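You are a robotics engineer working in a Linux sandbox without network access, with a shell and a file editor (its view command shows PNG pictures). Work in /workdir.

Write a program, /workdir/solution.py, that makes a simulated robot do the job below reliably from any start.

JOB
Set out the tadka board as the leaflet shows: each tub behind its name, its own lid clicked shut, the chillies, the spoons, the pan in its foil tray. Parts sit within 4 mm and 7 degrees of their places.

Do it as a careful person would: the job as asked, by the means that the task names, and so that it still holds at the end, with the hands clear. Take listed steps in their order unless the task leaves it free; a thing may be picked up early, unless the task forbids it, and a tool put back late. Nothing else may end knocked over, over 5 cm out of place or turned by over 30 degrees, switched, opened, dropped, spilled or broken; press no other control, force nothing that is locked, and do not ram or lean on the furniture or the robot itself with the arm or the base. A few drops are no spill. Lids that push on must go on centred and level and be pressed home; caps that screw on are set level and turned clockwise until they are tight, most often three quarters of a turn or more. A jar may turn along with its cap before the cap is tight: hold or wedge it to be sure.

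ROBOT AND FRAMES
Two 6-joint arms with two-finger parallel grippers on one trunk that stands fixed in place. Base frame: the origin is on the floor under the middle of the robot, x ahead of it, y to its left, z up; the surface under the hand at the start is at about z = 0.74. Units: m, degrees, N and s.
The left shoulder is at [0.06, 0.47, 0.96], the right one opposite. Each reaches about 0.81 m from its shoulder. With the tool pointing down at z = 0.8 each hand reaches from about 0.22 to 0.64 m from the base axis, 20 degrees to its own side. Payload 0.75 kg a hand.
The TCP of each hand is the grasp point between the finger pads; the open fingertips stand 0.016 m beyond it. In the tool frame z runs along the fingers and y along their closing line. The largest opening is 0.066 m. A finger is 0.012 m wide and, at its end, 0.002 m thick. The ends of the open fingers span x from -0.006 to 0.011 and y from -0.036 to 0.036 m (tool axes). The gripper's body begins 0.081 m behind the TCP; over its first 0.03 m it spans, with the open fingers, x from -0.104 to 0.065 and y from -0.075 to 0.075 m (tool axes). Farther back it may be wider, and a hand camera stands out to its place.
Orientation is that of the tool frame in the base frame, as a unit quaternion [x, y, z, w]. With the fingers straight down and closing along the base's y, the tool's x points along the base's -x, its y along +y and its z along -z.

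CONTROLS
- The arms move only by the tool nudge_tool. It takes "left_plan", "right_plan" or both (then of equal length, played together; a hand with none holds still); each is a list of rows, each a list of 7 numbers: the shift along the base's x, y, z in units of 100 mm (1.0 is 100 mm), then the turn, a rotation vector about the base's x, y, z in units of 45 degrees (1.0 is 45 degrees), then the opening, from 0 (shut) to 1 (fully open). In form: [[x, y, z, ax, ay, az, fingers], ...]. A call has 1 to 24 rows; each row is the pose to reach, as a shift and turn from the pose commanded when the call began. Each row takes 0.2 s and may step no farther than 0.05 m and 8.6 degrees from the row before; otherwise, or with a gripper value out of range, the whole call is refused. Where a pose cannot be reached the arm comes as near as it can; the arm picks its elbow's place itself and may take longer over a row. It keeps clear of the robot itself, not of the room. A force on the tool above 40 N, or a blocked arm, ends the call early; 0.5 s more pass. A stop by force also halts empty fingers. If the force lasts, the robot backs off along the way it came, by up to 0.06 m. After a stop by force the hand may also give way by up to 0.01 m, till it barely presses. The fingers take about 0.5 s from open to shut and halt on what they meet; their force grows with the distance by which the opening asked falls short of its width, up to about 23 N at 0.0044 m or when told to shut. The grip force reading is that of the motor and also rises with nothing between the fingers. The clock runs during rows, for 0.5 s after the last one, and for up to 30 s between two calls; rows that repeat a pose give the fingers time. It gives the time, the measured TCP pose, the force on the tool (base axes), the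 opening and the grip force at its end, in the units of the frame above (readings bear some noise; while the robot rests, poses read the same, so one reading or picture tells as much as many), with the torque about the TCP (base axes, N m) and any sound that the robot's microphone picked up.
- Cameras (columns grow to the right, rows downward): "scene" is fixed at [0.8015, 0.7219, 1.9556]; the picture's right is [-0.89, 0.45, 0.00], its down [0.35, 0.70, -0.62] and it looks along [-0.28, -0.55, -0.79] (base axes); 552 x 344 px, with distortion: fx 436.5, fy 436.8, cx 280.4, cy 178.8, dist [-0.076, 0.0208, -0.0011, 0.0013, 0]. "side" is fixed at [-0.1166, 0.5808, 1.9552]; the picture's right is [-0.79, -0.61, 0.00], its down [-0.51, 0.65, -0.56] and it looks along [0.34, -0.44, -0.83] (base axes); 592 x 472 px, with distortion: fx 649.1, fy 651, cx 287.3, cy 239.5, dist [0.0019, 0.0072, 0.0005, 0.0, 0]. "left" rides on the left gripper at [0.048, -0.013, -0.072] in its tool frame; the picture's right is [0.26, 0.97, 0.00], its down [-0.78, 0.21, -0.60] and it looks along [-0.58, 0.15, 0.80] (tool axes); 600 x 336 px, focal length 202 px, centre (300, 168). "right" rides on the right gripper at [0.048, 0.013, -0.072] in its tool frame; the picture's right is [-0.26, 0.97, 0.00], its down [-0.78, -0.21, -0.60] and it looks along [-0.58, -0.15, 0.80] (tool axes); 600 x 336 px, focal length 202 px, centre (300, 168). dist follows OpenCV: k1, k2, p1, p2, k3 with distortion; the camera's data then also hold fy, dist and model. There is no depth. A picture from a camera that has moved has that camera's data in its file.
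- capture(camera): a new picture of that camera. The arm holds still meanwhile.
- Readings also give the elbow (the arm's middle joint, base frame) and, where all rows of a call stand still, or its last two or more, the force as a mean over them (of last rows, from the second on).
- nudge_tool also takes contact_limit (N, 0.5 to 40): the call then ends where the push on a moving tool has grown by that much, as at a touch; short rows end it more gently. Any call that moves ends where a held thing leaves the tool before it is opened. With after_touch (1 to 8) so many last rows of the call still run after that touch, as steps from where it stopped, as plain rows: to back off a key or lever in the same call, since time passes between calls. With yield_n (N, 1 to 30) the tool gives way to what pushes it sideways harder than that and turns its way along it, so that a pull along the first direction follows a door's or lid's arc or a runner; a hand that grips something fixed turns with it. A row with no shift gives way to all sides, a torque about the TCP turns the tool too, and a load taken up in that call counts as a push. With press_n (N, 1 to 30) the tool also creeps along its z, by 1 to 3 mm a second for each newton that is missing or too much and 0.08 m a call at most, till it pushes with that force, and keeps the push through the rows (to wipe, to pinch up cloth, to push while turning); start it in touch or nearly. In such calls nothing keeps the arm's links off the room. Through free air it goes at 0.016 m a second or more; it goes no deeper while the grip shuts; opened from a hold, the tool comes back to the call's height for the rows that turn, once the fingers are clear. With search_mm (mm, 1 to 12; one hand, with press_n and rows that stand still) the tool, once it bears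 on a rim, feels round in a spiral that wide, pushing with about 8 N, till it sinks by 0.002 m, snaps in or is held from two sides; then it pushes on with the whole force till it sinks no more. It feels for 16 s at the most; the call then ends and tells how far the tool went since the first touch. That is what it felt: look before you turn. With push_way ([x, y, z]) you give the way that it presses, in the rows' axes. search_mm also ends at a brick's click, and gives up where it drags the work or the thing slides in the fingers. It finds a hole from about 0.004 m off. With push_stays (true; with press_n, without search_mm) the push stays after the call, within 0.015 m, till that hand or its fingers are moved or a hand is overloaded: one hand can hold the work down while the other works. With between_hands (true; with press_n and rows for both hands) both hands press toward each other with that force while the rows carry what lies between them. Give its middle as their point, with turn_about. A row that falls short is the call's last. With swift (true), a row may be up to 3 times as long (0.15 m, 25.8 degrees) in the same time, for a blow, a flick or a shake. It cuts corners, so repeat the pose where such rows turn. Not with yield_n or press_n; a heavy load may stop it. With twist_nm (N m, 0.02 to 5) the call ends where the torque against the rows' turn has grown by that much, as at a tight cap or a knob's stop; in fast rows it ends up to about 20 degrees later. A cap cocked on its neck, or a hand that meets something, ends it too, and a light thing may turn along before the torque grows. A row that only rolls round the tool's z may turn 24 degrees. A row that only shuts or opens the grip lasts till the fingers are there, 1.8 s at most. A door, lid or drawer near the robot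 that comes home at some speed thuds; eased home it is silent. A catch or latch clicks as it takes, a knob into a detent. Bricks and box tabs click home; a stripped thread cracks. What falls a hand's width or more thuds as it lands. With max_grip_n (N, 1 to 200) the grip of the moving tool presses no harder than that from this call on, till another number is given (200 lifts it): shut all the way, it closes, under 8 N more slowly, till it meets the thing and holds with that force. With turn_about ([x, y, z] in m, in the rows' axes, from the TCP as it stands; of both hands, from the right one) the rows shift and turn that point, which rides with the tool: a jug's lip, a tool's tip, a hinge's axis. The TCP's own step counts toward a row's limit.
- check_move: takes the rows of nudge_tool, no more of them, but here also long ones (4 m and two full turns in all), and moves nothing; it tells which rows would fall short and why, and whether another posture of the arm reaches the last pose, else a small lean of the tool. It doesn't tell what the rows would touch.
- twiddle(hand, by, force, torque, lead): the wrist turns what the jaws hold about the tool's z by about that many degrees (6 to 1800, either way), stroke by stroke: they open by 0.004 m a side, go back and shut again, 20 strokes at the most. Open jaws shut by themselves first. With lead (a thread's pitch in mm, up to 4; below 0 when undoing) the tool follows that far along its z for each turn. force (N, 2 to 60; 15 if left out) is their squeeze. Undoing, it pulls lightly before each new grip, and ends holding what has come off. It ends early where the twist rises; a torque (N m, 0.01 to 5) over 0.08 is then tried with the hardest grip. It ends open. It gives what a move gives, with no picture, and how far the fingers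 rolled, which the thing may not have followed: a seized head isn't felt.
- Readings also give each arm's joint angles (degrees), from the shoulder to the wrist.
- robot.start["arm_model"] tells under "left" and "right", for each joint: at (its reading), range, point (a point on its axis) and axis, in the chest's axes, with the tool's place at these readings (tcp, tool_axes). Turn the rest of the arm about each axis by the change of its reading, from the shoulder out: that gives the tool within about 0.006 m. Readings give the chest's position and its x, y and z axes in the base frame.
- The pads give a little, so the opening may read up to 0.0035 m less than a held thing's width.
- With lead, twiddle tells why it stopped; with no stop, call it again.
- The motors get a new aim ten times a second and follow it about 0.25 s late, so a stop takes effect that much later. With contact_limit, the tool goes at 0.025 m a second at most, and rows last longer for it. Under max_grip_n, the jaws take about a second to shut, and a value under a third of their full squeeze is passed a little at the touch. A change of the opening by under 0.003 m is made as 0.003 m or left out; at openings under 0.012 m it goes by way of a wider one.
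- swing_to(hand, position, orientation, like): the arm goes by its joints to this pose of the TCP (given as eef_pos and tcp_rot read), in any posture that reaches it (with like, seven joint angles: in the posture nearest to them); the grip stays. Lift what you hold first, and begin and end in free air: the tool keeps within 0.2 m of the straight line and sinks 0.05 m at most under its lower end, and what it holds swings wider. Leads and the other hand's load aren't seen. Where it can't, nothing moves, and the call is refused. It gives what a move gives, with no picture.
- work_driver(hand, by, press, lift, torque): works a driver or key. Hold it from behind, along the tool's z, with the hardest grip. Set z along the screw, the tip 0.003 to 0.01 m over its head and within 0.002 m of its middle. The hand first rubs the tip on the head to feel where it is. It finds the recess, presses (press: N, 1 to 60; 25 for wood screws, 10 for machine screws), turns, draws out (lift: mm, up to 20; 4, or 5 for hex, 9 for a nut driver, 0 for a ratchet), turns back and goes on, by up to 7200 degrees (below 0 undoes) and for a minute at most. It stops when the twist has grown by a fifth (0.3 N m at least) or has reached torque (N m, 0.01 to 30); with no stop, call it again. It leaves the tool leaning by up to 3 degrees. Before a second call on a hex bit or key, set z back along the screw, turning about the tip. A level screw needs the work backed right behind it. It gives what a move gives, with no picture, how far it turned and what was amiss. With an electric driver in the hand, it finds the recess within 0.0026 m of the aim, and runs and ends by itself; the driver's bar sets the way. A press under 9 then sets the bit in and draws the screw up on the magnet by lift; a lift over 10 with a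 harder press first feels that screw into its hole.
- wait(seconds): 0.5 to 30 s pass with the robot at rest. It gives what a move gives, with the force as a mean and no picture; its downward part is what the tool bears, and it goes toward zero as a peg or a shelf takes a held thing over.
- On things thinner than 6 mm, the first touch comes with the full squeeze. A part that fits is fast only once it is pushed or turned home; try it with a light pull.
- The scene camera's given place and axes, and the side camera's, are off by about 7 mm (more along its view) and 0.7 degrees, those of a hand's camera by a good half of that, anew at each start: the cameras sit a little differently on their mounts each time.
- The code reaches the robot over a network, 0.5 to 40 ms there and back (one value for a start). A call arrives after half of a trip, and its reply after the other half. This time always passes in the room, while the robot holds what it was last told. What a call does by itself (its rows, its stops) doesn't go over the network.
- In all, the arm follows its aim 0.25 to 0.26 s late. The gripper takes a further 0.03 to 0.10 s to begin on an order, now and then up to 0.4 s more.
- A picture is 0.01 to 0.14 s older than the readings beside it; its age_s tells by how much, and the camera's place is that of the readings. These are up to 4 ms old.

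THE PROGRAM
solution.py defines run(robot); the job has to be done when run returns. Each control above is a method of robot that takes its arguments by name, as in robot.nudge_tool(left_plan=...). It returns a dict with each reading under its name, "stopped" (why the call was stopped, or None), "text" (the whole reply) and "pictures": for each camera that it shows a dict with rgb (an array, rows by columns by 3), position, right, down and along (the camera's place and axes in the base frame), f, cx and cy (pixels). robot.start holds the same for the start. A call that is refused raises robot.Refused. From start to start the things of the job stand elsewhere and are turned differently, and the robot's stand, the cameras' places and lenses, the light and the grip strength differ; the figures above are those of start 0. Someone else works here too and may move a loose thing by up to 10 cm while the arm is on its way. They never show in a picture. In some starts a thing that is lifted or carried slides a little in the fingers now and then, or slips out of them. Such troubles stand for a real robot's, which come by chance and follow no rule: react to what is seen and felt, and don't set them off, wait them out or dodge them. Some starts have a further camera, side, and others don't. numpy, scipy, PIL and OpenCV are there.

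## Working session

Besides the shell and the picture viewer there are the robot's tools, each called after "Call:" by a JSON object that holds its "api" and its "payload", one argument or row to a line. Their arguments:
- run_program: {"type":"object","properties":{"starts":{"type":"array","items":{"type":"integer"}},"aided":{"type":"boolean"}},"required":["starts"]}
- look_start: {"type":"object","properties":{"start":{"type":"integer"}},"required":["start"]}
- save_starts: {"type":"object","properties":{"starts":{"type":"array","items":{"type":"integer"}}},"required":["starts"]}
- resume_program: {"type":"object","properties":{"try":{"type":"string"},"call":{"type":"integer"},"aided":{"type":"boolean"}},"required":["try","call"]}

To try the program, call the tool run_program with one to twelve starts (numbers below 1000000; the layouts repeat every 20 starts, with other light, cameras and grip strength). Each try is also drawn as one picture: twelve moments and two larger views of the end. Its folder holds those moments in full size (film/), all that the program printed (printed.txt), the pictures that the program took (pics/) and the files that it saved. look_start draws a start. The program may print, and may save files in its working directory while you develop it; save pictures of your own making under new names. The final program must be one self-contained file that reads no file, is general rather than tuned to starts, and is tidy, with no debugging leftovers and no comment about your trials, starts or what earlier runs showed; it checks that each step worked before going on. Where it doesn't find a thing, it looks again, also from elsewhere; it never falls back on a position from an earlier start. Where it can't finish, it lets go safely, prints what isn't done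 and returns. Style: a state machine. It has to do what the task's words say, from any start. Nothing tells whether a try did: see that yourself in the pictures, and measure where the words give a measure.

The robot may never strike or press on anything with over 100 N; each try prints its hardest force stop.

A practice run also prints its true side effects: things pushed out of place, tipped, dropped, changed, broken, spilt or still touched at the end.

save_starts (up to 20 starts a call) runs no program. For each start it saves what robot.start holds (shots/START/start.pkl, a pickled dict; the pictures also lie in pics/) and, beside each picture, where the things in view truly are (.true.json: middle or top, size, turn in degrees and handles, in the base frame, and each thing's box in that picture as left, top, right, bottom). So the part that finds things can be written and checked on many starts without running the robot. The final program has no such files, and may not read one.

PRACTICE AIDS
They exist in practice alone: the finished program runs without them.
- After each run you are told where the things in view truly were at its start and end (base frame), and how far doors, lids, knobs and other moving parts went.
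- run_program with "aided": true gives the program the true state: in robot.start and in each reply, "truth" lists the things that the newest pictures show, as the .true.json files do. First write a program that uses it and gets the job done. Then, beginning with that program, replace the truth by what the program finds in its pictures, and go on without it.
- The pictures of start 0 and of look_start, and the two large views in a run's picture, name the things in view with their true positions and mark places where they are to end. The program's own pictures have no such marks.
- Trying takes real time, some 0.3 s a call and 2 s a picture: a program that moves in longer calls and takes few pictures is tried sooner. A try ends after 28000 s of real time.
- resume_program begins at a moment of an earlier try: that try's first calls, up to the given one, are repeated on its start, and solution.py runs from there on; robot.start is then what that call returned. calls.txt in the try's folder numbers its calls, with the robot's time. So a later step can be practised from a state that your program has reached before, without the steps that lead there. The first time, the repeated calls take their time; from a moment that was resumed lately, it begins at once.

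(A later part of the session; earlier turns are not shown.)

```bash
cd /workdir; cat src/60_job.py
```

```text
# ----------------------------------------------------------------------------------------------
# The job, as a state machine.
# ----------------------------------------------------------------------------------------------
class State(enum.Enum):
    SURVEY = "look over the table, calibrate the arms and find the things"
    BRING_BOARD = "slide the board to where both hands reach it well"
    CHOOSE = "take up the next part of the leaflet"
    FIND = "look for a part that is not where it was thought to be"
    PLAN = "choose the hand, the grasp and the way"
    APPROACH = "go over the part and look at it from close by"
    GRASP = "take the part"
    CARRY = "bring it over its place"
    SET_DOWN = "lower it into its place and let go"
    PRESS = "press a lid till it clicks"
    ALIGN = "turn a shut tub till its label faces the front"
    COAX = "work the foil tray down into its recess"
    CHECK = "see that the part sits where it should"
    INSPECT = "look the whole board over"
    RECOVER = "come to a safe stand after a setback"
    UNTANGLE = "swing the arms out of a posture that they can't leave otherwise"
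    FINISH = "take the hands away and report"
    END = "nothing more"


# Places of the right tool (x, y, z, heading, lean) that between them show its half of the table.
LOOKOUTS = ((0.37, -0.11, 1.00, 20, 10), (0.43, -0.09, 0.94, 80, 15), (0.41, -0.15, 0.93, -20, 30),
            (0.47, -0.11, 0.93, 45, 25), (0.31, -0.33, 0.97, 0, 5), (0.42, -0.33, 0.96, 0, 15),
            (0.54, -0.33, 0.96, 0, 20), (0.51, -0.43, 0.96, 80, 15), (0.51, -0.27, 0.96, -70, 15),
            (0.55, -0.31, 0.96, 140, 5))
PARKED = (0.30, -0.40, 1.05, -20, 0)
PRESS_FORCES, PRESS_GAPE = (10, 16, 22, 28, 34), 20 * MM
POKE_FORCES, POKE_WEIGHT = (1.4, 1.8, 2.2, 2.2, 2.2), 2.5
NUDGES = np.array([(0, 0), (0, 1.2), (0, -1.2), (0, 2.4), (0, -2.4), (1.6, 0), (-1.6, 0), (0, 3.6), (0, -3.6)]) * MM
MOST_TRIES = 9


def mirrored(hand, x, y, z, heading, lean):
    side = -SIDES[hand]
    return pose((x, side * y, z), tool_rotation(side * heading * DEG, lean * DEG))


class Job:
    def __init__(self, robot):
        self.robot = robot
        self.calibration = Calibration(robot.start)
        self.arms = [Arm(robot, hand, self.calibration) for hand in SIDES]
        self.scene = Scene(self.calibration)
        self.part = self.transfer = self.held = self.taken = None
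        self.tries = collections.Counter()

    def run(self):
        state = State.SURVEY
        while state is not State.END:
            try:
                state = getattr(self, state.name.lower())()
            except (Setback, self.robot.Refused) as setback:
                print(f"Setback on trying to {state.value} ({self.part.name if self.part else 'board'}): {setback}")
                self.tries[State.RECOVER] += 1
                state = self.after_setback(state, setback)

    def after_setback(self, state, setback):
        if state is State.FINISH:
            return State.END
        if self.tries[State.RECOVER] > 60:
            return State.FINISH
        if state is State.RECOVER:
            return State.UNTANGLE
        only_shifted = isinstance(setback, Slip) and self.held is not None and self.holds()
        return State.CARRY if only_shifted else State.RECOVER

    # Moving and looking -----------------------------------------------------------------------
    def way(self, arm, target):
        carried = [] if self.held is None else [self.part]
        load = apply(self.held, self.part.load) if carried else ()
        solids = self.scene.supports() + self.scene.obstacles(*carried)
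        return route(arm, arm.tool, target, solids, max(arm.width, arm.opening), load)

    def travel(self, arm, target):
        arm.limber_up()
        way = self.way(arm, target)
        if way is None:
            raise Setback("there is no clear way")
        arm.move(*way, stride=0.035 if self.held is None else 0.025)

    def park(self, *arms):
        for arm in arms:
            target = mirrored(arm.hand, *PARKED)
            if norm(arm.tool[:3, 3] - target[:3, 3]) > 0.03:
                self.travel(arm, target)

    def take_turn(self, arm):
        """Gives the table to this arm, with its fingers open."""
        self.park(*(other for other in self.arms if other is not arm))
        arm.opening = FULL_OPENING

    def look(self, arm):
        view = arm.view(arm.picture(), arm.q)
        self.scene.watch_board(view)
        return view

    def viewer(self, point):
        """The arm that is at work, or else the nearer one."""
        return self.transfer.arm if self.transfer else min(self.arms, key=lambda arm: norm(point - shoulder(arm.hand)))

    def look_at(self, point, heading, distance=0.2, leans=(20, 35, 5)):
        """A view of the point from as near this heading as it can be had: a list of one or none."""
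        arm = self.viewer(point)
        self.take_turn(arm)
        for turn, lean in itertools.product((0, 20, -20, 40, -40, 60, -60), leans):
            tool = viewpoint(point, heading + turn * DEG, lean * DEG, distance)
            if slack(arm.joints(tool)) > 12 * DEG and self.way(arm, tool):
                self.travel(arm, tool)
                return [self.look(arm)]
        return []

    def side_views(self, part):
        """Views of the whole part from two sides."""
        point, distance = (apply(part.place, 0.02 * UP), 0.19) if part.large else (part.centre, 0.17)
        outward = math.atan2(*(point - shoulder(self.viewer(point).hand))[1::-1])
        return [view for side in (-1, 1) for view in self.look_at(point, outward + side * 45 * DEG, distance, (20, 30, 5))]

    def tour(self):
        """Views of the whole table, each time from somewhat other places."""
        self.tries[State.SURVEY] += 1
        offset = 0.03 * min(1, self.tries[State.SURVEY] - 1) * bearings(2.4 * self.tries[State.SURVEY])
        views = []
        for arm in sorted(self.arms, key=lambda arm: -norm(arm.tool[:3, 3] - mirrored(arm.hand, *PARKED)[:3, 3])):
            self.take_turn(arm)
            shots = []
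            for lookout in LOOKOUTS:
                tool = shifted(mirrored(arm.hand, *lookout), offset)
                while slack(arm.joints(tool)) < 10 * DEG and tool[0, 3] > 0.3:
                    tool = shifted(tool, 0.01 * unit((shoulder(arm.hand) - tool[:3, 3]) * (1, 1, 0)))
                if self.way(arm, tool):
                    self.travel(arm, tool)
                    shots.append((arm.picture(), arm.q))
            if self.tries[State.SURVEY] == 1:
                arm.calibrate_mount([picture for picture, _ in shots])
            for shot in shots:
                views.append(arm.view(*shot))
                self.scene.watch_board(views[-1])
        for view in views:
            view.camera = self.calibration.camera(view.hand, view.q)
        return views

    # Holding a part ---------------------------------------------------------------------------
    def holds(self):
        arm, part = self.transfer.arm, self.part
        least, most = max(0.4 * part.girth, part.girth - 6 * MM), min(part.gape - 4 * MM, part.girth + 9 * MM)
        return arm.grip > 0.6 and least < arm.width < most

    def way_in(self, nudge=(0.0, 0.0)):
        """The tool's poses on the held part's way into its target."""
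        if not self.holds():
            raise Setback("it has slipped out")
        target = self.scene.board.place @ shifted(self.transfer.target, (*nudge, 0))
        return target @ np.array(self.part.way_in(self.transfer.target)) @ inverse(self.held)

    def see_held(self, lifted=True):
        """Looks how the part lies in the fingers now."""
        arm, part = self.transfer.arm, self.part
        part.place = arm.tool @ self.held
        view = self.look(arm)
        tool, tip = arm.tool, apply(arm.tool, FINGERTIP)
        guesses, leeway = part.in_grip(tool, tool @ self.taken, lifted)
        fit = max((fit_outline([view], part.shape, guess, leeway, tip, 20, tries=3) for guess in guesses),
                  key=lambda fit: fit.merit)
        if fit.share > 0.6 and fit.seen > 12:
            self.held = inverse(tool) @ fit.place
            if isinstance(part, Tub):
                turn = part.label_turn(fit.place, [view], [])
                if part.legible and abs(turn) < 25 * DEG:
                    self.held = self.held @ pose(rotation=rot_z(turn))

    def lower(self, nudge):
        """Lowers the part till it is in or stands on something; gives its height over its target."""
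        arm = self.transfer.arm
        tools = self.way_in(nudge)
        sunk = 0.0
        for tool, most_over in zip(tools[1:], itertools.chain([self.part.first_touch], itertools.repeat(8 * MM))):
            for _ in range(4):
                with contextlib.suppress(Slip):
                    arm.move(raised(tool, sunk), stride=0.007, free=False)
                    break
                sunk = 0.0
            if not self.holds():
                return 0.0
            over = arm.tool[2, 3] - tool[2, 3]
            if over > most_over:
                break
            sunk = max(0.0, sunk - 0.7 * over)
        return arm.tool[2, 3] - tools[-1][2, 3] + self.part.drop

    def let_go(self, arm, gape):
        """Opens the fingers, but not so far that they wedge between other things, and draws them back."""
        arm.set_opening(gape, rows=2)
        self.held = None
        if arm.width < gape - 4 * MM:
            loose = self.part.girth + 3 * MM if self.part in self.scene.parts else 0.0
            arm.set_opening(max(loose, arm.width - 3 * MM))
        self.calibration.loosen_board(0.5 * MM)
        arm.move(*(arm.within_reach(backed(arm.tool, length)) for length in (0.015, STANDOFF)), stride=0.02)

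    def in_place(self, part):
        """Tells whether the part sits well; after several tries, whether it sits well enough."""
        strict = self.tries[part] < 3 and self.tries[part, State.COAX] < len(POKE_FORCES)
        return part.sits(self.scene.board.place, strict)

    def worth_coaxing(self, part):
        return part.jammed(self.scene.board.place) and self.tries[part, State.COAX] < len(POKE_FORCES)

    def examine(self, part, views, second_look=True):
        """Fits a part where it was left, with more views if it seems gone or amiss; tells whether it is there."""
        scene, left_at, was_in_place = self.scene, part.place, self.in_place(part)
        found = scene.refit(part, views)
        if second_look and (not found or was_in_place and not self.in_place(part)):
            part.place = left_at
            views = self.side_views(part)[::-1] + views
            found = scene.refit(part, views)
        if not found:
            part.lose()
            return False
        tub = part.base if isinstance(part, Lid) and part.shut else part
        if isinstance(tub, Tub) and not tub.legible and scene.on_board(tub.place):
            scene.refit(part, self.look_at(tub.centre, yaw_of(tub.place) + math.pi / 2, 0.15, (30, 40, 20)) + views)
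        return True

    def label_askew(self, part, most=3.5 * DEG):
        """By how much the tub under a shut lid has to be turned back; 0 if it stands well enough."""
        if not (isinstance(part, Lid) and part.shut and self.tries[part, State.ALIGN] < 4):
            return 0.0
        turn = wrap(yaw_of(self.scene.board.place) - yaw_of(part.base.place))
        return turn * (abs(turn) > most)

    def reach_round(self, arm, tool, gape):
        arm.set_opening(gape)
        arm.move(backed(tool, 0.022), tool, stride=0.015, free=False)
        blocked = (inverse(tool) @ arm.tool)[2, 3] < -5 * MM
        if blocked or not (arm.settle(tool, 1.6 * MM, 2 * MM, 2) or arm.settle(tool, 3 * MM, 3.5 * MM, 1)):
            raise Setback("the fingers did not get round it")

    def lift(self, tool):
        """Lifts the held part a little; a spoon that sticks in its slot is put back."""
        arm, before = self.transfer.arm, self.transfer.arm.tool
        with contextlib.suppress(Slip):
            arm.move(raised(tool, 0.02), stride=0.012, free=False)
        rise, pull = arm.tool[2, 3] - before[2, 3], -arm.reply[arm.hand + "_contact_force"][2]
        if isinstance(self.part, Spoon) and rise < 13 * MM and pull > 5.5:
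            with contextlib.suppress(Slip):
                arm.move(before, stride=0.008, free=False)
            self.held = None
            raise Setback("it sticks in its slot")

    # The states -------------------------------------------------------------------------------
    def survey(self):
        views = self.tour()
        if self.scene.board.place is None:
            return State.SURVEY if self.tries[State.SURVEY] < 3 else State.FINISH
        self.scene.search_all(views)
        self.scene.guess_facets()
        self.scene.fence_off()
        return State.CHOOSE

    def bring_board(self):
        self.tries[State.BRING_BOARD] += 1
        board, planner = self.scene.board, BoardPlanner(self.scene, self.arms)
        way = planner.way()
        grips = way and planner.grips(way)
        if not grips:
            self.tries[State.BRING_BOARD] = MOST_TRIES
            return State.CHOOSE
        grasps, way = grips
        self.take_turn(self.arms[0])
        for arm, grasp in zip(self.arms, grasps):
            arm.opening = FULL_OPENING
            self.travel(arm, backed(board.place @ grasp, STANDOFF))
            self.look(arm)
        if norm(twist_between(way[0], board.place)[3:]) > 8 * MM:
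            return State.CHOOSE
        for arm, grasp in zip(self.arms, grasps):
            arm.set_opening(board.gape)
            arm.move(board.place @ grasp, stride=0.015, free=False)
            if not arm.settle(board.place @ grasp, 3.5 * MM, 3.5 * MM, tries=3):
                raise Setback("the fingers did not get round its wall")
        for arm in self.arms:
            arm.set_opening(0.0, rows=2, max_grip_n=30)
            if arm.width < 3 * MM:
                raise Setback("the fingers missed its wall")
        grasps = [inverse(way[0]) @ arm.tool for arm in self.arms]
        move_together(self.arms, [np.array(way[1:]) @ grasp for grasp in grasps])
        for arm in self.arms:
            arm.relax()
        felt = blend(*(arm.tool @ inverse(grasp) for arm, grasp in zip(self.arms, grasps)), 0.5)
        self.calibration.loosen_board(8 * MM, felt)
        self.scene.board_moved(self.calibration.board)
        for arm in self.arms:
            arm.set_opening(board.gape, rows=2)
        for arm in self.arms:
            self.let_go(arm, board.gape)
            arm.set_opening(FULL_OPENING)
            self.look(arm)
        self.park(*self.arms[1:])
        self.look_at(board.place[:3, 3] + (0, 0.02, 0), -50 * DEG, 0.26)
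        return State.CHOOSE

    def open_parts(self):
        """The parts of the leaflet's first unfinished step that can still be done."""
        for step in self.scene.steps:
            parts = [part for part in step if not part.done and self.tries[part] < MOST_TRIES
                     and (part.base is None or part.base.done)]
            if parts:
                return parts
        return []

    def choose(self):
        self.transfer = self.part = None
        for thing in (*self.scene.parts, self.scene.holder):
            if thing.place is None and self.tries[thing, State.FIND] < 3:
                self.part = thing
                return State.FIND
        if self.tries[State.BRING_BOARD] < 5 and not any(part.done for part in self.scene.parts):
            return State.BRING_BOARD
        parts = self.open_parts()
        if not parts:
            return State.INSPECT
        self.part = min(parts, key=lambda part: self.tries[part, State.PLAN])
        if self.part.place is None:
            self.tries[self.part] = MOST_TRIES
            return State.CHOOSE
        return State.PLAN

    def find(self):
        thing = self.part
        self.tries[thing, State.FIND] += 1
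        if thing.last_seen is not None:
            views, area = [], area_round(thing.last_seen, 0.15)
            for heading in (0, 70, -70):
                views += self.look_at(thing.last_seen, heading * DEG, 0.27)
            self.scene.search(thing, views, area)
            thing.last_seen = None
        else:
            self.scene.search_all(self.tour())
        if thing.place is not None:
            self.tries[thing, State.FIND] = 0
        return State.CHOOSE

    def plan(self):
        self.tries[self.part, State.PLAN] += 1
        if self.tries[self.part] >= MOST_TRIES or self.tries[self.part, State.PLAN] > 3 * MOST_TRIES:
            self.tries[self.part] = MOST_TRIES
            return State.CHOOSE
        self.transfer = Planner(self.scene, self.arms, self.part).plan()
        if self.transfer is None:
            if self.tries[self.part] % 3 == 1:
                self.part.lose()
            if self.tries[self.part] == 4:
                self.part.last_seen = None
            raise Setback("no grasp will do")
        return State.APPROACH

    def approach(self):
        arm, part, scene = self.transfer.arm, self.part, self.scene
        planned = part.place
        views = self.side_views(part) if part.large else []
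        self.take_turn(arm)
        self.travel(arm, backed(part.place @ self.transfer.grasp, STANDOFF))
        views.insert(0, self.look(arm))
        if not scene.refit(part, views):
            part.lose()
            return State.CHOOSE
        if self.in_place(part):
            return State.CHECK
        if self.worth_coaxing(part):
            return State.COAX
        if not scene.check_neighbours(part, views[0]):
            return State.CHOOSE
        change = twist_between(planned, part.place)
        as_planned = norm(change[3:]) < 8 * MM and norm(change[:3]) < 10 * DEG
        tool = part.place @ self.transfer.grasp
        clear = ease(arm, tool[None], part.gape, [], scene.obstacles(part, part.base)).any()
        return State.GRASP if as_planned and clear else State.PLAN

    def grasp(self):
        arm, part, grasp = self.transfer.arm, self.part, self.transfer.grasp
        self.tries[part] += 1
        self.tries[part, State.COAX] = 0
        tool = part.place @ grasp
        self.reach_round(arm, tool, part.gape)
        if isinstance(part, Foil) and self.tries[part, State.GRASP] < 3:
            part.take(arm, part.FACET_WIDTH)
            if arm.width > part.FACET_WIDTH:
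                self.tries[part, State.GRASP] += 1
                self.tries[part] -= 1
                self.let_go(arm, part.gape)
                part.place = part.place @ pose(rotation=rot_z(part.FACET / 3))
                return State.PLAN
        else:
            part.take(arm)
        self.tries[part, State.GRASP] = 0
        if not self.holds() or abs(arm.width - part.girth) > part.girth_range:
            raise Setback("the fingers missed it")
        off = twist_between(np.eye(4), inverse(arm.tool) @ tool) * (0, 1, 0, 1, 0, 1)
        self.held = self.taken = twisted(inverse(grasp), off, np.zeros(3))
        if len(part.swivels) > 1:
            self.see_held(lifted=False)
            self.taken, part.place = self.held, arm.tool @ self.held
        self.transfer.origin = inverse(self.scene.board.place) @ part.place
        self.lift(tool)
        return State.CARRY

    def carry(self):
        self.travel(self.transfer.arm, raised(self.way_in()[0], 12 * MM))
        return State.SET_DOWN

    def set_down(self):
        arm, part = self.transfer.arm, self.part
        for nudge in NUDGES:
            for _ in range(3):
                self.see_held()
                above = self.way_in(nudge)[0]
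                near = norm(twist_between(arm.tool, above)[3:]) < 3 * MM
                arm.settle(above)
                if near:
                    break
            if self.lower(nudge) < part.stuck_above:
                if isinstance(part, Chilli):
                    arm.settle(self.way_in(nudge)[-1], 1.2 * MM, 1.2 * MM, 2)
                part.place = self.scene.board.place @ self.transfer.target
                self.let_go(arm, part.gape)
                return State.CHECK
            arm.move(above, stride=0.008, free=False)
        raise Setback("it does not go in")

    def press(self):
        arm, lid = self.transfer.arm, self.part
        self.tries[lid] += 1
        top = apply(lid.place, lid.HEIGHT * UP)
        outward = math.atan2(*(top - shoulder(arm.hand))[1::-1])
        turns, leans = np.radians(list(itertools.product((0, 20, -20), (0, 10, 20, 30, 40, 50)))).T
        tools = np.array([pose(top, tool_rotation(outward + turn, lean)) @ pose(-FINGER_EDGES[1])
                          for turn, lean in zip(turns, leans)])
        scores = ease(arm, tools, PRESS_GAPE, [], self.scene.obstacles(lid, lid.base)) * np.exp(-turns ** 2 - leans)
        if not scores.any():
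            raise Setback("the fingers can't get at it")
        tool = tools[scores.argmax()]
        arm.opening, arm.clicked = PRESS_GAPE, False
        self.travel(arm, raised(tool, 0.02))
        arm.settle(raised(tool, 6 * MM), 1 * MM, 2 * MM)
        arm.move(raised(tool, -3 * MM), stride=0.006, free=False)
        for force in PRESS_FORCES:
            arm.push_down(tool, force)
            lid.shut = arm.clicked
            if lid.shut:
                break
        arm.move(tool, raised(tool, 0.02), backed(tool, STANDOFF), stride=0.02, free=False)
        self.calibration.loosen_board(1 * MM)
        lid.place = raised(lid.place, -2 * MM * lid.shut)
        return State.CHECK

    def align(self):
        lid, turn = self.part, self.label_askew(self.part)
        self.tries[lid, State.ALIGN] += 1
        scores = Planner(self.scene, self.arms, lid).eases(lid.place) * lid.liking
        if not scores.any():
            raise Setback("the fingers can't get at it")
        hand, grasp = np.unravel_index(scores.argmax(), scores.shape)
        arm = self.transfer.arm = self.arms[hand]
        self.take_turn(arm)
        self.travel(arm, backed(lid.place @ lid.tools[grasp], STANDOFF))
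        self.look(arm)
        self.reach_round(arm, lid.place @ lid.tools[grasp], lid.gape)
        lid.take(arm)
        arm.move(spun(arm.tool, turn, lid.centre), stride=0.005, free=False)
        self.let_go(arm, lid.gape)
        lid.base.place = lid.base.place @ pose(rotation=rot_z(turn))
        return State.CHECK

    def coax(self):
        foil, scene = self.part, self.scene
        force = POKE_FORCES[self.tries[foil, State.COAX]]
        self.tries[foil, State.COAX] += 1
        options = [(arm, skew, np.array([foil.poke(*spot, skew) for spot in foil.POKES]))
                   for arm in self.arms for skew in (0, -15, 15, -30, 30)]
        scores = [ease(arm, scene.board.place @ pokes[:, -1], 0.0, [], scene.obstacles(foil)).min() / (15 + abs(skew))
                  for arm, skew, pokes in options]
        if not any(scores):
            raise Setback("the fingers can't get at it")
        arm, _, pokes = options[np.argmax(scores)]
        self.transfer.arm = arm
        self.take_turn(arm)
        self.travel(arm, raised(scene.board.place @ pokes[0, 0], 0.04))
        self.look(arm)
        arm.set_opening(0.0, rows=2, max_grip_n=10)
        for above, before, against in scene.board.place @ pokes:
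            push = force * unit(against[:3, 3] - before[:3, 3])
            with contextlib.suppress(Slip):
                arm.move(above, raised(before, 6 * MM), stride=0.012, free=False)
                arm.settle(raised(before, 3.5 * MM), 1.5 * MM, 0.7 * MM, 2)
                arm.move(before, free=False)
                arm.move(against, stride=0.003, free=False, push=push - POKE_WEIGHT * UP)
                arm.move(raised(against, 4.5 * MM), stride=0.01, free=False, push=push)
            with contextlib.suppress(Slip):
                arm.move(raised(before, 4.5 * MM), above, stride=0.008, free=False)
        self.calibration.loosen_board(1 * MM)
        arm.move(raised(above, 0.04), stride=0.02)
        return State.CHECK

    def check(self):
        arm, part = self.transfer.arm, self.part
        arm.set_opening(FULL_OPENING)
        views = [self.look(arm)]
        views = (self.side_views(part) if part.large else []) + views
        if not self.examine(part, views, second_look=not part.large):
            return State.CHOOSE
        if not self.in_place(part):
            return State.COAX if self.worth_coaxing(part) else State.PLAN
        if isinstance(part, Lid) and not part.shut:
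            return State.PRESS if self.tries[part] < MOST_TRIES else State.CHOOSE
        if self.label_askew(part):
            return State.ALIGN
        part.done = True
        return State.CHOOSE

    def inspect(self):
        scene, board = self.scene, self.scene.board.place
        views = []
        for x, y in ((0.074, -0.03), (0.074, 0.06), (-0.073, -0.07), (-0.073, 0.07)):
            views += self.look_at(apply(board, (x, y, 0.02)), yaw_of(board) + math.pi / 2, 0.2, (30, 45, 15))
        self.tries[State.INSPECT] += 1
        covered = [part.base for part in scene.parts if part.done]
        for part in scene.parts:
            if part.done and part not in covered:
                self.tries[part] = 3
                part.done = self.examine(part, views) and self.in_place(part) and not self.label_askew(part, 6.5 * DEG)
        return State.CHOOSE if self.open_parts() and self.tries[State.INSPECT] < 3 else State.FINISH

    def recover(self):
        part, transfer = self.part, self.transfer
        self.tries[part] += 1
        for arm in self.arms:
            arm.limber_up()
        if self.held is not None:
            if self.holds() and transfer.target is not transfer.origin:
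                transfer.target = transfer.origin
                return State.CARRY
            if self.holds():
                self.lower(NUDGES[0])
            part.place, self.held = transfer.arm.tool @ self.held, None
            part.lose()
        for arm in self.arms:
            if arm.tool[2, 3] < 0.9:
                arm.relax()
                self.let_go(arm, min(FULL_OPENING, max(arm.opening, arm.width + 10 * MM)))
        return State.CHOOSE

    def untangle(self):
        for arm in self.arms:
            if arm.tool[2, 3] < 0.95:
                with contextlib.suppress(Setback):
                    arm.send([raised(arm.servo.aim, 0.1)])
                arm.swing_home()
        return State.RECOVER

    def finish(self):
        for arm in self.arms:
            arm.opening = FULL_OPENING
            self.park(arm)
        return State.END


def run(robot):
    job = Job(robot)
    job.run()
    missing = [part.name for step in job.scene.steps for part in step if not part.done]
    print("Not done: " + ", ".join(missing) if missing else "The tadka board is set out.")
```

```bash
cd /workdir/dev; python3 drops.py 081 | cut -c1-220; cat t_rec.py; cat ../exp/drops.py; cat ../src/24_gripper.py
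```

```text
chilli 180 middle z784 [497  44 775] y-5 t25 found1 APPROACH2 GRASP2
chilli 181 left z815 [497 194 746] y-26 t0 found1 APPROACH1 GRASP1
chilli 182 left z776 [460 190 746] y-46 t0 found1 APPROACH1 GRASP1
chilli 183 right z780 [447 196 755] y-79 t0 found1 APPROACH1 GRASP1
chilli 185 middle z780 [468 188 746] y-12 t0 found3 no grasp will 7
chilli 187 left z783 [491 203 745] y14 t142 none4 found3 no grasp will 7
chilli 188 middle z781 [448 162 761] y-68 t19 found1 APPROACH1 GRASP1
chilli 189 middle z783 [462 101 775] y-23 t16 found1 APPROACH1 GRASP1
chilli 191 middle z779 [447 126 764] y-46 t23 found1 APPROACH2 GRASP2
chilli 193 middle z784 [466 117 774] y-15 t48 found6 APPROACH7 GRASP2 the fingers di1
lid 180 yellow z802 [ 380 -251  766] y54 t27 found2 APPROACH3 GRASP2 the fingers mi1
lid 181 yellow z814 [468 -89 772] y-12 t0 found1 APPROACH1 GRASP1 ALIGN1
lid 182 yellow z805 [ 462 -112  772] y4 t0 found1 APPROACH1 GRASP1 ALIGN1
lid 183 yellow z801 [ 438 -168  771] y33 t5 found2 APPROACH7 GRASP4 the fingers mi2 it does not go2
lid 185 yellow z812 [ 437 -153  755] y-174 t180 found1 APPROACH4 GRASP4 it does not go4
lid 187 yellow z811 [ 381 -189  767] y39 t31 found1 APPROACH1 GRASP1
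lid 188 yellow z804 [ 422 -203  755] y-16 t180 found1 APPROACH4 GRASP4 it does not go4
lid 189 yellow z805 [ 453 -195  754] y-7 t160 found1 APPROACH4 GRASP4 it does not go4
lid 191 yellow z789 [ 393 -285  764] y-123 t23 found1 APPROACH1 GRASP1 ALIGN1
lid 193 yellow z812 [ 370 -204  764] y56 t22 found1 APPROACH1 GRASP1 ALIGN1
spoon 180 large z804 [644 230 746] y-86 t88 found3 no grasp will 7
spoon 180 small z890 [613 180 747] y-88 t94 found3 no grasp will 7
spoon 181 large z805 [612 314 818] y-92 t2 found1 APPROACH1 GRASP1
spoon 181 medium z870 [662 246 745] y111 t90 found3 no grasp will 7
spoon 182 medium z808 [712 371 745] y-84 t90 found3 no grasp will 5
spoon 182 small z825 [415  80 767] y64 t104 found3 no grasp will 7
spoon 183 medium z853 [626 226 746] y-83 t91 found3 no grasp will 7
spoon 183 small z822 [528 185 743] y-88 t90 found4 no grasp will 7 APPROACH1
spoon 185 medium z864 [580  95 745] y18 t90 found4 APPROACH1 no grasp will 5
spoon 185 small z895 [570 335 806] y-89 t2 found1 APPROACH1 GRASP1
spoon 187 large z813 [620 202 743] y4 t83 found3 no grasp will 6
spoon 187 small z901 [470 208 750] y-77 t94 found3 no grasp will 7
spoon 188 large z817 [586 111 754] y-119 t97 found4 APPROACH1 no grasp will 7 none1
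spoon 188 small z891 [569 176 752] y158 t90 found3 no grasp will 7
spoon 189 medium z851 [623 127 745] y89 t90 found4 APPROACH1 no grasp will 7
spoon 189 small z889 [607  77 743] y-88 t90 found3 no grasp will 6
spoon 191 medium z888 [562 294 781] y-73 t136 found3 no grasp will 7
spoon 191 small z891 [482 132 745] y97 t91 found3 no grasp will 5
spoon 193 medium z872 [590 143 742] y-109 t85 found3 no grasp will 7
spoon 193 small z891 [620 329 765] y-89 t118 found6 no grasp will 6 APPROACH3 out of reach1
tub 180 cumin z818 [ 543 -274  770] y47 t90 none5 found1 APPROACH1
tub 180 hing z779 [ 501 -223  773] y-88 t0 found1 APPROACH1 GRASP1
tub 181 cumin z812 [ 588 -242  770] y-66 t90 none3
tub 181 garlic z810 [ 437 -316  770] y-69 t90 found1 APPROACH1 none3
tub 182 garlic z805 [ 499 -194  770] y-32 t90 none3
tub 182 mustard z780 [ 449 -218  770] y-82 t90 none5 found1 no grasp will 3
tub 183 cumin z814 [ 477 -167  780] y-86 t37 found1 APPROACH1 GRASP1
tub 183 turmeric z822 [ 490 -259  772] y177 t83 found1 APPROACH1 none3
tub 185 hing z780 [ 486 -162  773] y-89 t0 found1 APPROACH1 GRASP1
tub 185 mustard z816 [ 443 -157  773] y-99 t0 found1 APPROACH1 GRASP1
tub 187 mustard z815 [455 -87 782] y-90 t30 found1 APPROACH1 GRASP1
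tub 187 turmeric z815 [ 418 -145  769] y-122 t65 none3
tub 188 cumin z814 None found1 APPROACH1 GRASP1
tub 188 hing z779 [ 488 -187  767] y-150 t72 none3
tub 189 garlic z808 [350 -50 781] y-90 t23 found1 APPROACH1 GRASP1
tub 189 turmeric z810 [ 350 -124  776] y-86 t0 found1 APPROACH1
tub 191 cumin z817 [ 545 -198  761] y-78 t89 none3
tub 191 mustard z816 [ 554 -399  770] y-39 t90 none3
tub 193 garlic z821 [ 427 -233  773] y-91 t0 found1 APPROACH1 GRASP1
tub 193 mustard z817 [413 -98 783] y-96 t37 found1 APPROACH1 GRASP1
from util import *
run='079_start144'; R,L,F=rec(run); S=pickle.load(open(f'/workdir/runs/{run}/snap.pkl','rb'))
k=[i for i,s in enumerate(S) if s[0]==516][0]; j=snap(run,k); sc=j.scene; ch=sc.chillies[2]
vs=[vw(run,n) for n in (117,118,119)]; ch.last_seen=np.array([.459,.023,.766])
print([ (t.name,round(t.reach*1000)) for t in sc.parts[:3]+sc.parts[8:9]+sc.parts[-4:]])
sc.search(ch,vs,area_round(ch.last_seen,.15)); print(ch.place is not None and ((ch.place[:3,3]/MM).round(),yaw_of(ch.place)/DEG,tilt_of(ch.place)/DEG))
if ch.place is not None:
    print(sc.refit(ch,vs),(ch.place[:3,3]/MM).round()); t=Planner(sc,j.arms,ch).plan(); print(t and (t.arm.hand,t.target[:3,3]))
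ims=[canvas(v,1) for v in vs]; sheet('p',ims,2)
import lib
o=lib.fit_thing
def f(th,g,*a):
    r=o(th,g,*a); print((g[:3,3]/MM).round(),round(yaw_of(g)/DEG),round(tilt_of(g)/DEG),'->',(r.place[:3,3]/MM).round(),round(yaw_of(r.place)/DEG),round(tilt_of(r.place)/DEG),f'{r.share:.2f}/{r.seen} p{r.painted:.2f}'); return r
lib.fit_thing=f; ch.place=None
rc=area_round(apply(sc.board.place,(*RECESS,0)),RECESS_RADIUS-.02)
r=find(ch,vs,sc.blinds(ch,True),rc,[BOARD_TOP-HOLE_DEPTH]); print(r and r.share)
ims=[]
for v in vs:
    im=canvas(v,2); dots(im,v.project(ch.shape(apply(inverse(r.place),v.eye)).placed(r.place).points),2); c=v.project(r.place[:3,3][None])[0]*2; x=int(np.clip(c[0]-150,0,900)); ims.append(im[:160,x:x+300])
sheet('p',ims,3)
_bb=Job.bring_board; _rng=np.random.default_rng(); _DROP=[]; _ON=[]
def _x(s):
    sc=s.scene
    if not _ON:
        t=[0,*_rng.choice([1,2,3,4,5],2,replace=False)]; sp=_rng.choice(3,2,replace=False); ch=sc.chillies[_rng.integers(3)]
        _ON.extend([*[sc.tubs[i] for i in t],*[sc.lids[i] for i in t],ch,*[sc.spoons[i] for i in sp]])
        _DROP.extend([sc.tubs[t[1]],sc.tubs[t[2]],sc.lids[0],ch,*[sc.spoons[i] for i in sp]])
        for p in sc.parts:
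            if p not in _ON: s.tries[p]=MOST_TRIES
    return _bb(s)
Job.bring_board=_x
Job.inspect=lambda s: State.END
_c=Job.carry
def _carry(s):
    if s.part in _DROP:
        _DROP.remove(s.part); arm=s.transfer.arm; way=s.way(arm,raised(s.way_in()[0],.012))
        steps=steps_along(arm.hand,[arm.tool,*way],0.025); k=int(_rng.uniform(.15,.85)*len(steps))
        with contextlib.suppress(Slip):
            arm.send(arm.aims_along(steps[:k+1])[0]); arm.set_opening(min(.066,s.part.gape+.01),rows=2,max_grip_n=30); arm.set_opening(0.,rows=2)
        _log('  DROPPED',s.part.name,f'#{len(s.robot.log)-1}',((arm.tool@s.held)[:3,3]/MM).round(),'w',round(arm.width/MM))
        raise Slip('dropped')
    return _c(s)
Job.carry=_carry
_f=Job.find
def _find(s):
    if s.part.last_seen is None and s.tries[s.part,State.FIND]>=2: s.tries[s.part,State.FIND]=3; s.tries[s.part]=MOST_TRIES; return State.CHOOSE
    return _f(s)
Job.find=_find
def print(*a):
    if 'Traceback' in str(a[0]) or 'Error' in str(a[0]): builtins.print(str(a[0])[-150:])
_MAX=900


# ----------------------------------------------------------------------------------------------
# The gripper, in the tool's frame. A finger's points are given for the shut finger on the +y side.
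# ----------------------------------------------------------------------------------------------
FULL_OPENING = 0.066
FINGERTIP = np.array([0.0042, 0.0, 0.0155])
CAMERA = np.array([0.048, 0.0, -0.072])
FINGER_EDGES = np.array([[14.7, 14.4, -14], [8.9, 0.1, 16.3], [-0.4, -0.65, 14.3], [-18.05, 4.2, -35]]) * MM
KNUCKLE = [[17.8, 4, -30], [17.8, 22, -30]]
FINGER_PIECES = [np.array(piece) * MM for piece in (
    [[8.9, -0.8, 16.3], [8.9, 0.7, 16.3], [-0.4, -0.7, 14.3], [-0.4, 0.7, 14.3], *KNUCKLE,
     *itertools.product((-25.7, 21.2), (6.2, 24), (-55,))],
    [[19.2 + 9.3 * math.cos(a), y, -49.8 + 9.3 * math.sin(a)]
     for a in np.arange(12) * math.pi / 6 for y in (4.7, 25)] + KNUCKLE,
    list(itertools.product((-20, 21.2), (6.2, 24.3), (-53, -77))))]


def on_fingers(points, width):
    """The points as they lie on either finger at this opening."""
    return [(points + [0, width / 2, 0]) * [1, side, 1] for side in (1, -1)]


def lattice(xs, ys, zs):
    """All points with these coordinates, given in mm."""
    return np.array(list(itertools.product(xs, ys, zs))) * MM


def gripper_points(width):
    """Points all over the gripper, and the room that each needs round it."""
    sections = []
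    for depth in (0, 4, 9, 15, 22, 30, 39, 50, 62, 75):
        xs = np.linspace(-0.4 - 0.36 * depth, 8.9 + (0.19 if depth < 50 else 0.28) * depth, 3 + depth // 20)
        sections.append(lattice(xs, (0.1 * depth - 0.7, min(25, 0.8 + 0.46 * depth)), [16.3 - depth]))
        sections[-1][:, 2] -= (8.9 * MM - sections[-1][:, 0]) * 0.21 * (depth == 0)
    points = np.vstack([*on_fingers(np.vstack(sections), width),
                        lattice((-20, 0, 20), np.linspace(-75, 75, 9), (-73, -98)),
                        lattice((35, 50, 65), (-28, -9, 9, 28), (-68, -92)),
                        lattice((-110, -83, -55), np.linspace(-45, 45, 5), (-92, -140)),
                        lattice((-35, 0, 35), (-35, 0, 35), (-130, -170, -210))])
    return points, 1 * MM + 0.05 * (FINGERTIP[2] - points[:, 2])


def pinch(point, heading, lean, depth=0.0):
    """The tool's pose with the point between its fingers, this deep behind their tips."""
    rotation = tool_rotation(heading, lean)
    return pose(point - rotation @ (FINGERTIP - depth * UP), rotation)


def finger_outline(width):
    outline = Outline(Paint(contrast=0.25))
    for side, (outer, front, back, inner) in zip((1, -1), on_fingers(FINGER_EDGES, width)):
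        outline.line(outer, front, (-1, 0, 0), 25, FALLS)
        outline.line(front, back, (0, side, -1), 6, FALLS)
        outline.line(back, inner, (1, side, 0), 30, FALLS)
    return outline


def cover_fingers(view, tool, width):
    for piece in FINGER_PIECES:
        for points in on_fingers(piece, width):
            view.cover(apply(tool, points))


def fit_fingers(pictures, mount):
    """Fits the open fingers to what stays dark in all the pictures. Gives that view and the fit."""
    brightest = np.max([picture["rgb"].max(2) for picture in pictures], 0)
    backlit = np.maximum(brightest, 1.6 * np.percentile(brightest, 25) + 10)
    view, outline = View({**pictures[0], "rgb": np.dstack([backlit] * 3)}, mount), finger_outline(FULL_OPENING)
    fits = [fit_outline([view], lambda eye: outline, pose(mount[:3, 2] * depth * MM), spread(1 * DEG, 6 * MM),
                        view.eye, search=40, tries=2) for depth in (-14, -5, 5, 14)]
    return view, max(fits, key=lambda fit: fit.merit)
```

```bash
cd /workdir/dev; cat util.py | head -60; cat trace.py | head -70; cat ../src/25_board.py | head -30; grep -n "def tool_rotation" -A8 ../src/10_geometry.py
```

```text
import sys,os,glob,json,pickle,subprocess,time
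subprocess.run([sys.executable,'/workdir/dev/build.py'])
sys.path.insert(0,'/workdir/dev')
from lib import *
np.set_printoptions(precision=2,suppress=True,linewidth=170)
def shot(s): return pickle.load(open(f'/workdir/shots/{s}/start.pkl','rb'))
def shot_truth(s): return json.load(open(f'/workdir/shots/{s}/pics/000_scene.true.json'))['things']
def cam_pose(c): return pose(c['position'],Rotation.from_matrix(np.array([c['right'],c['down'],c['along']]).T).as_matrix())
def read_pose(h,r): return pose(r[h+'_eef_pos'],Rotation.from_quat(r[h+'_tcp_rot']).as_matrix())
def board_truth(t):
    b=[x for x in t if 'board' in x['name']][0]; return pose([*b['centre'][:2],0.766],rot_z(b['yaw']*DEG))
def captures(run):
    """yields (file, camera name, picture, last readings, truth) for each capture of a run"""
    L=pickle.load(open(f'/workdir/runs/{run}/log.pkl','rb')); fs=[f for f in sorted(glob.glob(f'/workdir/runs/{run}/pics/*.png'),key=lambda f:int(os.path.basename(f).split('_')[0])) if not os.path.basename(f).startswith('000_')]
    last=L[0][2]; k=0
    for n,a,r in L[1:]:
        if 'left_eef_pos' in r: last=r
        if n=='capture':
            c=a['camera']; p=dict(r['pictures'][c]); f=fs[k]; k+=1; assert c in f,(f,c)
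            p['rgb']=cv2.imread(f)[...,::-1].copy(); yield os.path.basename(f)[:-4],c,p,last,r.get('truth')
def save(n,im): cv2.imwrite(f'/workdir/view/{n}.png',np.ascontiguousarray(np.clip(im,0,255).astype(np.uint8)[...,::-1]))
def canvas(view,k=1.5,gamma=1.0):
    im=(255*(view.rgb/255)**gamma).astype(np.uint8); return cv2.resize(im,None,fx=k,fy=k,interpolation=cv2.INTER_CUBIC)
def dots(im,uv,k=1.5,col=(0,255,0),r=1):
    for u in np.atleast_2d(uv): cv2.circle(im,tuple(np.rint((u+.5)*k-.5).astype(int).tolist()),r,col,-1)
def text(im,t,y=14): cv2.putText(im,t,(3,y),0,.45,(0,0,0),3); cv2.putText(im,t,(3,y),0,.45,(255,255,0),1)
def sheet(n,ims,cols):
    H=max(i.shape[0] for i in ims);W=max(i.shape[1] for i in ims)
    ims=[cv2.copyMakeBorder(i,0,H-i.shape[0],0,W-i.shape[1],0) for i in ims]
    while len(ims)%cols: ims.append(np.zeros_like(ims[0]))
    save(n,np.vstack([np.hstack(ims[i:i+cols]) for i in range(0,len(ims),cols)]))
def readq(h,r):
    a=np.radians(r[h+'_joint angles'])[[0,1,3,4,5,6]]
    return a*[-1,1,1,-1,1,-1] if h=='left' else a
def plot(series,w=300,h=200,title='',ylim=None,marks=True):
    im=np.full((h,w,3),255,np.uint8); cols=[(0,0,255),(255,0,0),(0,160,0),(200,120,0),(150,0,200),(0,0,0)]
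    series=[np.c_[np.arange(len(s)),s] if np.ndim(s)==1 else np.array(s) for s in series]; a=np.vstack(series); lo,hi=a.min(0),a.max(0)+1e-9
    if ylim: lo[1],hi[1]=ylim
    for s,c in zip(series,cols):
        p=np.rint(((s-lo)/(hi-lo)*[1,-1]+[0,1])*[w-10,h-24]+[5,18]).astype(np.int32)
        if marks!='only': cv2.polylines(im,[p],False,c)
        if marks:
            for u in p: cv2.circle(im,tuple(u.tolist()),1,c,-1)
    cv2.putText(im,f'{title} [{lo[1]:.2f},{hi[1]:.2f}]',(3,12),0,.4,(0,0,0)); cv2.rectangle(im,(0,0),(w-1,h-1),(180,180,180)); return im
def load_cal(run):
    rec,state,cov,mounts=pickle.load(open(f'/workdir/runs/{run}/rec.pkl','rb'))
    cal=Calibration.__new__(Calibration); cal.state,cal.covariance,cal.mounts=state,cov,mounts; return rec,cal
def refine_shape(items,x0,sd,reaches=(8,6,4,3,2,1.5),thr=.04,quiet=False):
    """items(x) -> list of (view, outline in world, keep-mask or None). Gauss-Newton on edge offsets."""
    x=np.array(x0,float); sd=np.array(sd,float)
    for reach in reaches:
        base=items(x); J=[];r=[];A=[]
        for v,o,k in base:
            off,ac=find_edges(v,o,reach); ok=np.isfinite(off)&v.shows(v.project(o.points))&(True if k is None else k); A.append((ok,ac,v.project(o.points))); r.append(off[ok])
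        r=np.concatenate(r)
        for i in range(len(x)):
            d=np.zeros(len(x)); d[i]=sd[i]*1e-3+1e-12
            J.append(np.concatenate([(((v.project(o.points)-p)*ac).sum(1))[ok] for (v,o,_),(ok,ac,p) in zip(items(x+d),A)])/1e-3)
        J=np.array(J).T; u=(x-x0)/sd; s=np.zeros(len(x)); sc=max(.4,reach/4)
        for _ in range(6):

# ---- development only: tracing -------------------------------------------------------------
import pickle, time, traceback, copy
_F=open('log.txt','w'); _SNAP=[]; _REC=[]; _J=[None]; _FITS=[]
np.set_printoptions(precision=1,suppress=True,linewidth=200)
import builtins
def _log(*a): builtins.print(*a,file=_F,flush=True)
import io,zlib
class _P(pickle.Pickler):
    def persistent_id(s,o):
        if isinstance(o,Rec): return '@robot'
        if isinstance(o,type) and o.__module__==__name__: return o.__name__
        if isinstance(o,dict) and 'pictures' in o: return ('@reply',{k:v for k,v in o.items() if k!='pictures'})
def _dumps(o): b=io.BytesIO(); _P(b).dump(o); return zlib.compress(b.getvalue(),1)
def _loads(b,robot):
    u=pickle.Unpickler(io.BytesIO(zlib.decompress(b))) if 0 else type('U',(pickle.Unpickler,),{'persistent_load':lambda s,p: robot if p=='@robot' else p[1] if isinstance(p,tuple) else globals()[p]})(io.BytesIO(zlib.decompress(b)))
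    return u.load()
def _fmt(tw): return f"r{(tw[:3]/DEG).round(1)} s{(tw[3:]/MM).round(1)}"
def _wrap(cls,name,after):
    f=getattr(cls,name)
    def g(s,*a,**k):
        before=after(s,None,None,*a,**k); r=f(s,*a,**k)
        try: after(s,before if before is not None else True,r,*a,**k)
        except Exception as e: _log('  trace',name,repr(e)[:60])
        return r
    setattr(cls,name,g)
_fo=fit_outline
def fit_outline(*a,**k):
    r=_fo(*a,**k); _FITS.append(r); del _FITS[:-30]; return r
def _state(name):
    f=getattr(Job,name)
    def g(s):
        R=s.robot; c=time.process_time()
        if name in('choose','plan'):
            _SNAP.append((len(R.log)-1,len(_REC),name,_dumps(s.__dict__)))
        if name!='choose': _log(f"{name.upper()} {s.part.name if s.part else ''} #{len(R.log)-1} t{max(a.reply['time'] for a in s.arms):.0f}")
        try: r=f(s)
        except Exception as e: _log('  !!',type(e).__name__,str(e)[:80]); raise
        if name=='plan' and r is State.APPROACH:
            t=s.transfer; tl=s.part.place@t.grasp; m=twist_between(s.part.goal,t.target)
            _log(f"  {t.arm.hand} head {heading_of(t.arm.hand,tl)/DEG:.0f}->{heading_of(t.arm.hand,s.scene.board.place@t.target@t.grasp)/DEG:.0f} lean {180-tilt_of(tl)/DEG:.0f}{'' if tl[2,0]<=0 else 'neg'} off {norm(m[3:])/MM:.0f}mm {norm(m[:3])/DEG:.0f}d cpu {time.process_time()-c:.1f}")
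        if name in('survey','find'): _log('  missing',[t.name for t in (*s.scene.parts,s.scene.holder,*s.scene.mats) if t.place is None],f'cpu {time.process_time()-c:.0f}')
        if name in('survey','bring_board') and s.scene.board.place is not None: b=s.scene.board.place; _log(f"  board {b[0,3]:.3f} {b[1,3]:.3f} {yaw_of(b)/DEG:.1f} cpu {time.process_time()-c:.0f}")
        if name=='grasp': _log(f"  w {s.transfer.arm.width/MM:.1f} g {s.transfer.arm.reply[s.transfer.arm.hand+'_grip_force']}")
        return r
    setattr(Job,name,g)
for _n in State:
    if _n is not State.END: _state(_n.name.lower())
def _pic(s,b,r):
    if b is not None: j=_J[0]; _REC.append(dict(hand=s.hand,q=s.q.copy(),width=s.width,call=len(j.robot.log)-1,part=j.part.name if j.part else None,held=None if j.held is None else j.held.copy(),taken=j.taken))
_wrap(Arm,'picture',_pic)
def _look(s,b,r,arm):
    if b is not None: _REC[-1].update(camera=r.camera.copy(),tool=arm.tool,board=s.scene.board.place,places={t.name:t.place for t in (*s.scene.parts,s.scene.holder)})
_wrap(Job,'look',_look)
def _refit(s,b,r,thing,views):
    if b is None: _FITS.clear(); return thing.place
    d=twist_between(b,thing.place); m=twist_between(thing.goal,inverse(s.board.place)@thing.place)
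    _log(f"  refit {thing.name} p{len(_REC)} {'ok' if r else 'FAIL'}",' '.join(f'{f.share:.2f}/{f.seen}' for f in _FITS),'change',_fmt(d),*(['miss',_fmt(m)] if s.on_board(thing.place) else []),f'legible {thing.legible}' if isinstance(thing,Tub) else '')
_wrap(Scene,'refit',_refit)
def _held(s,b,r,*a,**k):
    if b is None: _FITS.clear()
    if b is not None: f=max((f for f in _FITS if norm(f.centre-apply(s.transfer.arm.tool,FINGERTIP))<.03),key=lambda f:f.merit); d=twist_between(s.taken@pose(inverse(s.taken)[:3,:3]@(FINGERTIP-s.taken[:3,3])),s.held@pose(inverse(s.taken)[:3,:3]@(FINGERTIP-s.taken[:3,3]))); _log(f"  held p{len(_REC)} {f.share:.2f}/{f.seen}",_fmt(d),f"w {s.transfer.arm.width/MM:.1f} board {_FITS[0].share:.2f}/{_FITS[0].seen}",f'legible {s.part.legible}' if isinstance(s.part,Tub) else '')
_wrap(Job,'see_held',_held)
def _lower(s,b,r,nudge):
    if b is not None: _log(f"  lower {nudge/MM} -> {r/MM:.1f}",_fmt(twist_between(s.way_in()[-1],s.transfer.arm.tool)),s.transfer.arm.reply[s.transfer.arm.hand+'_contact_force'])
_wrap(Job,'lower',_lower)
def _push(s,b,r,contact,force):
    if b is not None: _log(f"  push {force}",_fmt(twist_between(contact,s.tool)),s.reply[s.hand+'_contact_force'],s.reply.get('heard') or '')
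_wrap(Arm,'push_down',_push)
def _read(s,b,r,reply):


# ----------------------------------------------------------------------------------------------
# The board. Its frame lies in the middle of its top face, x to its right and y to its back.
# ----------------------------------------------------------------------------------------------
TABLE = 0.74
MAT_TOP = 0.749
BOARD_TOP = 0.766
WELLS = {"yellow": (0.038, 0.092), "green": (0.110, 0.092), "red": (0.038, 0.012),
         "black": (0.110, 0.012), "white": (0.038, -0.068), "blue": (0.110, -0.068)}
SPICES = {"yellow": "ghee", "green": "hing", "red": "cumin",
          "black": "mustard", "white": "garlic", "blue": "turmeric"}
WELL_RADIUS = 0.0224
HOLE_DEPTH = 0.0138
RECESS, RECESS_RADIUS = (-0.073, -0.060), 0.063
FOIL_SEAT = (-0.0714, -0.0602)
GROOVES, GROOVE_Y = (-0.113, -0.073, -0.033), 0.052
TRAY_TOP, TRAY_FLOOR = 0.0062, 0.002
SLOTS, SLOT_Y = (-0.1191, -0.0711, -0.0311), 0.114
RAIL_TOP, SLOT_FLOOR = 0.036, 0.002
RAIL = Solid(pose([-0.0731, 0.1139, 0]), (0.1244, 0.0219, RAIL_TOP))
RECESS_WALLS = [Solid(pose((*RECESS, -HOLE_DEPTH), rot_z(turn * DEG)) @ pose((RECESS_RADIUS + 0.035, 0, 0)),
                      (0.07, 0.075, HOLE_DEPTH)) for turn in range(0, 360, 30)]


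def make_board_outline():
    outline = Outline().rectangle(-0.145, 0.145, -0.13, 0.13, 0, 7 * MM)
    for x, y in WELLS.values():
        outline.arc((x, y, 0), WELL_RADIUS, 30, FALLS)
        outline.rectangle(x - 0.0282, x + 0.0282, y - 0.04, y - 0.0267, 0, 4.5 * MM, RISES)
128:def tool_rotation(heading, lean):
129-    """Fingers down, then leaning toward the heading; they close across it, the camera trails."""
130-    return rot_z(heading) @ rot_y(math.pi - lean)
131-
132-
133-# ----------------------------------------------------------------------------------------------
134-# Kinematics: waist, shoulder, elbow, forearm roll, wrist pitch, wrist roll.
135-# ----------------------------------------------------------------------------------------------
136-SIDES = {"left": 1, "right": -1}
```

```bash
cd /workdir/dev; cat > t_sp.py <<'EOF'
from util import *
import re
cases=[]
for d in sorted(glob.glob('/workdir/runs/081_*')):
    run=os.path.basename(d); S=pickle.load(open(d+'/snap.pkl','rb')); seen=set()
    for k,s in enumerate(S):
        if s[2]!='plan': continue
        j=snap(run,k); p=j.part
        if not isinstance(p,Spoon) or p.place is None or tilt_of(p.place)<40*DEG or p.name in seen: continue
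        seen.add(p.name); cases.append((run,k))
        if len(sys.argv)>1: continue
        pl=Planner(j.scene,j.arms,p); up=-p.place[2,1]
        fr=np.array([freedom(a,p.place@p.tools) for a in j.arms]); e=pl.eases(p.place); fe=pl.final_eases(pl.goals()[0])
        print(run[-3:],p.name[:3],k,(p.place[:3,3]/MM).round(),'dir %4.0f'%(math.atan2(p.place[1,2],p.place[0,2])/DEG),'up %.1f'%up,'free',(fr>0).sum(1),'ease',(e>0).sum(1),'final',(fe>0).sum(1),'st',len(pl.stations()))
pickle.dump(cases,open('spcases.pkl','wb'))
j=snap(*cases[0]); print(j.scene.board.place[:3,3],[m.place[:3,3] for m in j.scene.mats],j.scene.holder.place[:3,3],yaw_of(j.scene.holder.place)/DEG)
EOF
time python3 t_sp.py
```

```text
180 sma 42 [477. 129. 740.] dir -158 up 1.0 free [13  1] ease [0 0] final [6 7] st 6
180 lar 44 [586. 218. 743.] dir    2 up -1.0 free [0 0] ease [0 0] final [10  0] st 0
181 med 38 [508. 246. 740.] dir  179 up -1.0 free [0 0] ease [0 0] final [10  0] st 14
182 sma 55 [549. 228. 742.] dir -171 up 1.0 free [13  0] ease [0 0] final [10  2] st 43
182 med 71 [302. 194. 755.] dir  -44 up 1.0 free [7 0] ease [0 0] final [10  0] st 23
183 med 48 [255. 114. 754.] dir  -53 up 1.0 free [ 6 11] ease [0 0] final [10  0] st 14
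183 sma 50 [279.  32. 754.] dir   -2 up 1.0 free [6 4] ease [0 0] final [10  4] st 25
185 med 62 [404. 211. 749.] dir -179 up -1.0 free [0 0] ease [0 0] final [10  0] st 56
187 sma 51 [278. 135. 754.] dir  -58 up 1.0 free [ 6 11] ease [0 0] final [10  0] st 63
187 lar 53 [638. 143. 752.] dir  102 up -1.0 free [0 0] ease [0 0] final [10  0] st 49
188 sma 43 [493. 136. 750.] dir  174 up -1.0 free [0 0] ease [0 0] final [0 0] st 0
188 lar 64 [509.  93. 769.] dir  -95 up 1.0 free [2 8] ease [0 0] final [10  0] st 0
189 med 46 [505.  91. 768.] dir  -91 up 1.0 free [2 8] ease [0 0] final [10  0] st 8
189 sma 50 [498. 129. 758.] dir -168 up 1.0 free [13  2] ease [0 0] final [10  7] st 26
191 med 31 [573. 211. 730.] dir   85 up 1.0 free [13  0] ease [0 0] final [10  4] st 4
191 sma 38 [245.  17. 745.] dir  -11 up 1.0 free [ 5 13] ease [0 0] final [10  9] st 8
193 sma 57 [616. 150. 752.] dir  161 up -1.0 free [0 0] ease [0 0] final [10  2] st 85
[ 0.44 -0.03  0.77] [array([ 0.44, -0.33,  0.74]), array([0.43, 0.28, 0.74])] [0.56 0.29 0.75] 95.12394875596823
real	0m3.639s
user	0m3.342s
sys	0m0.442s
```

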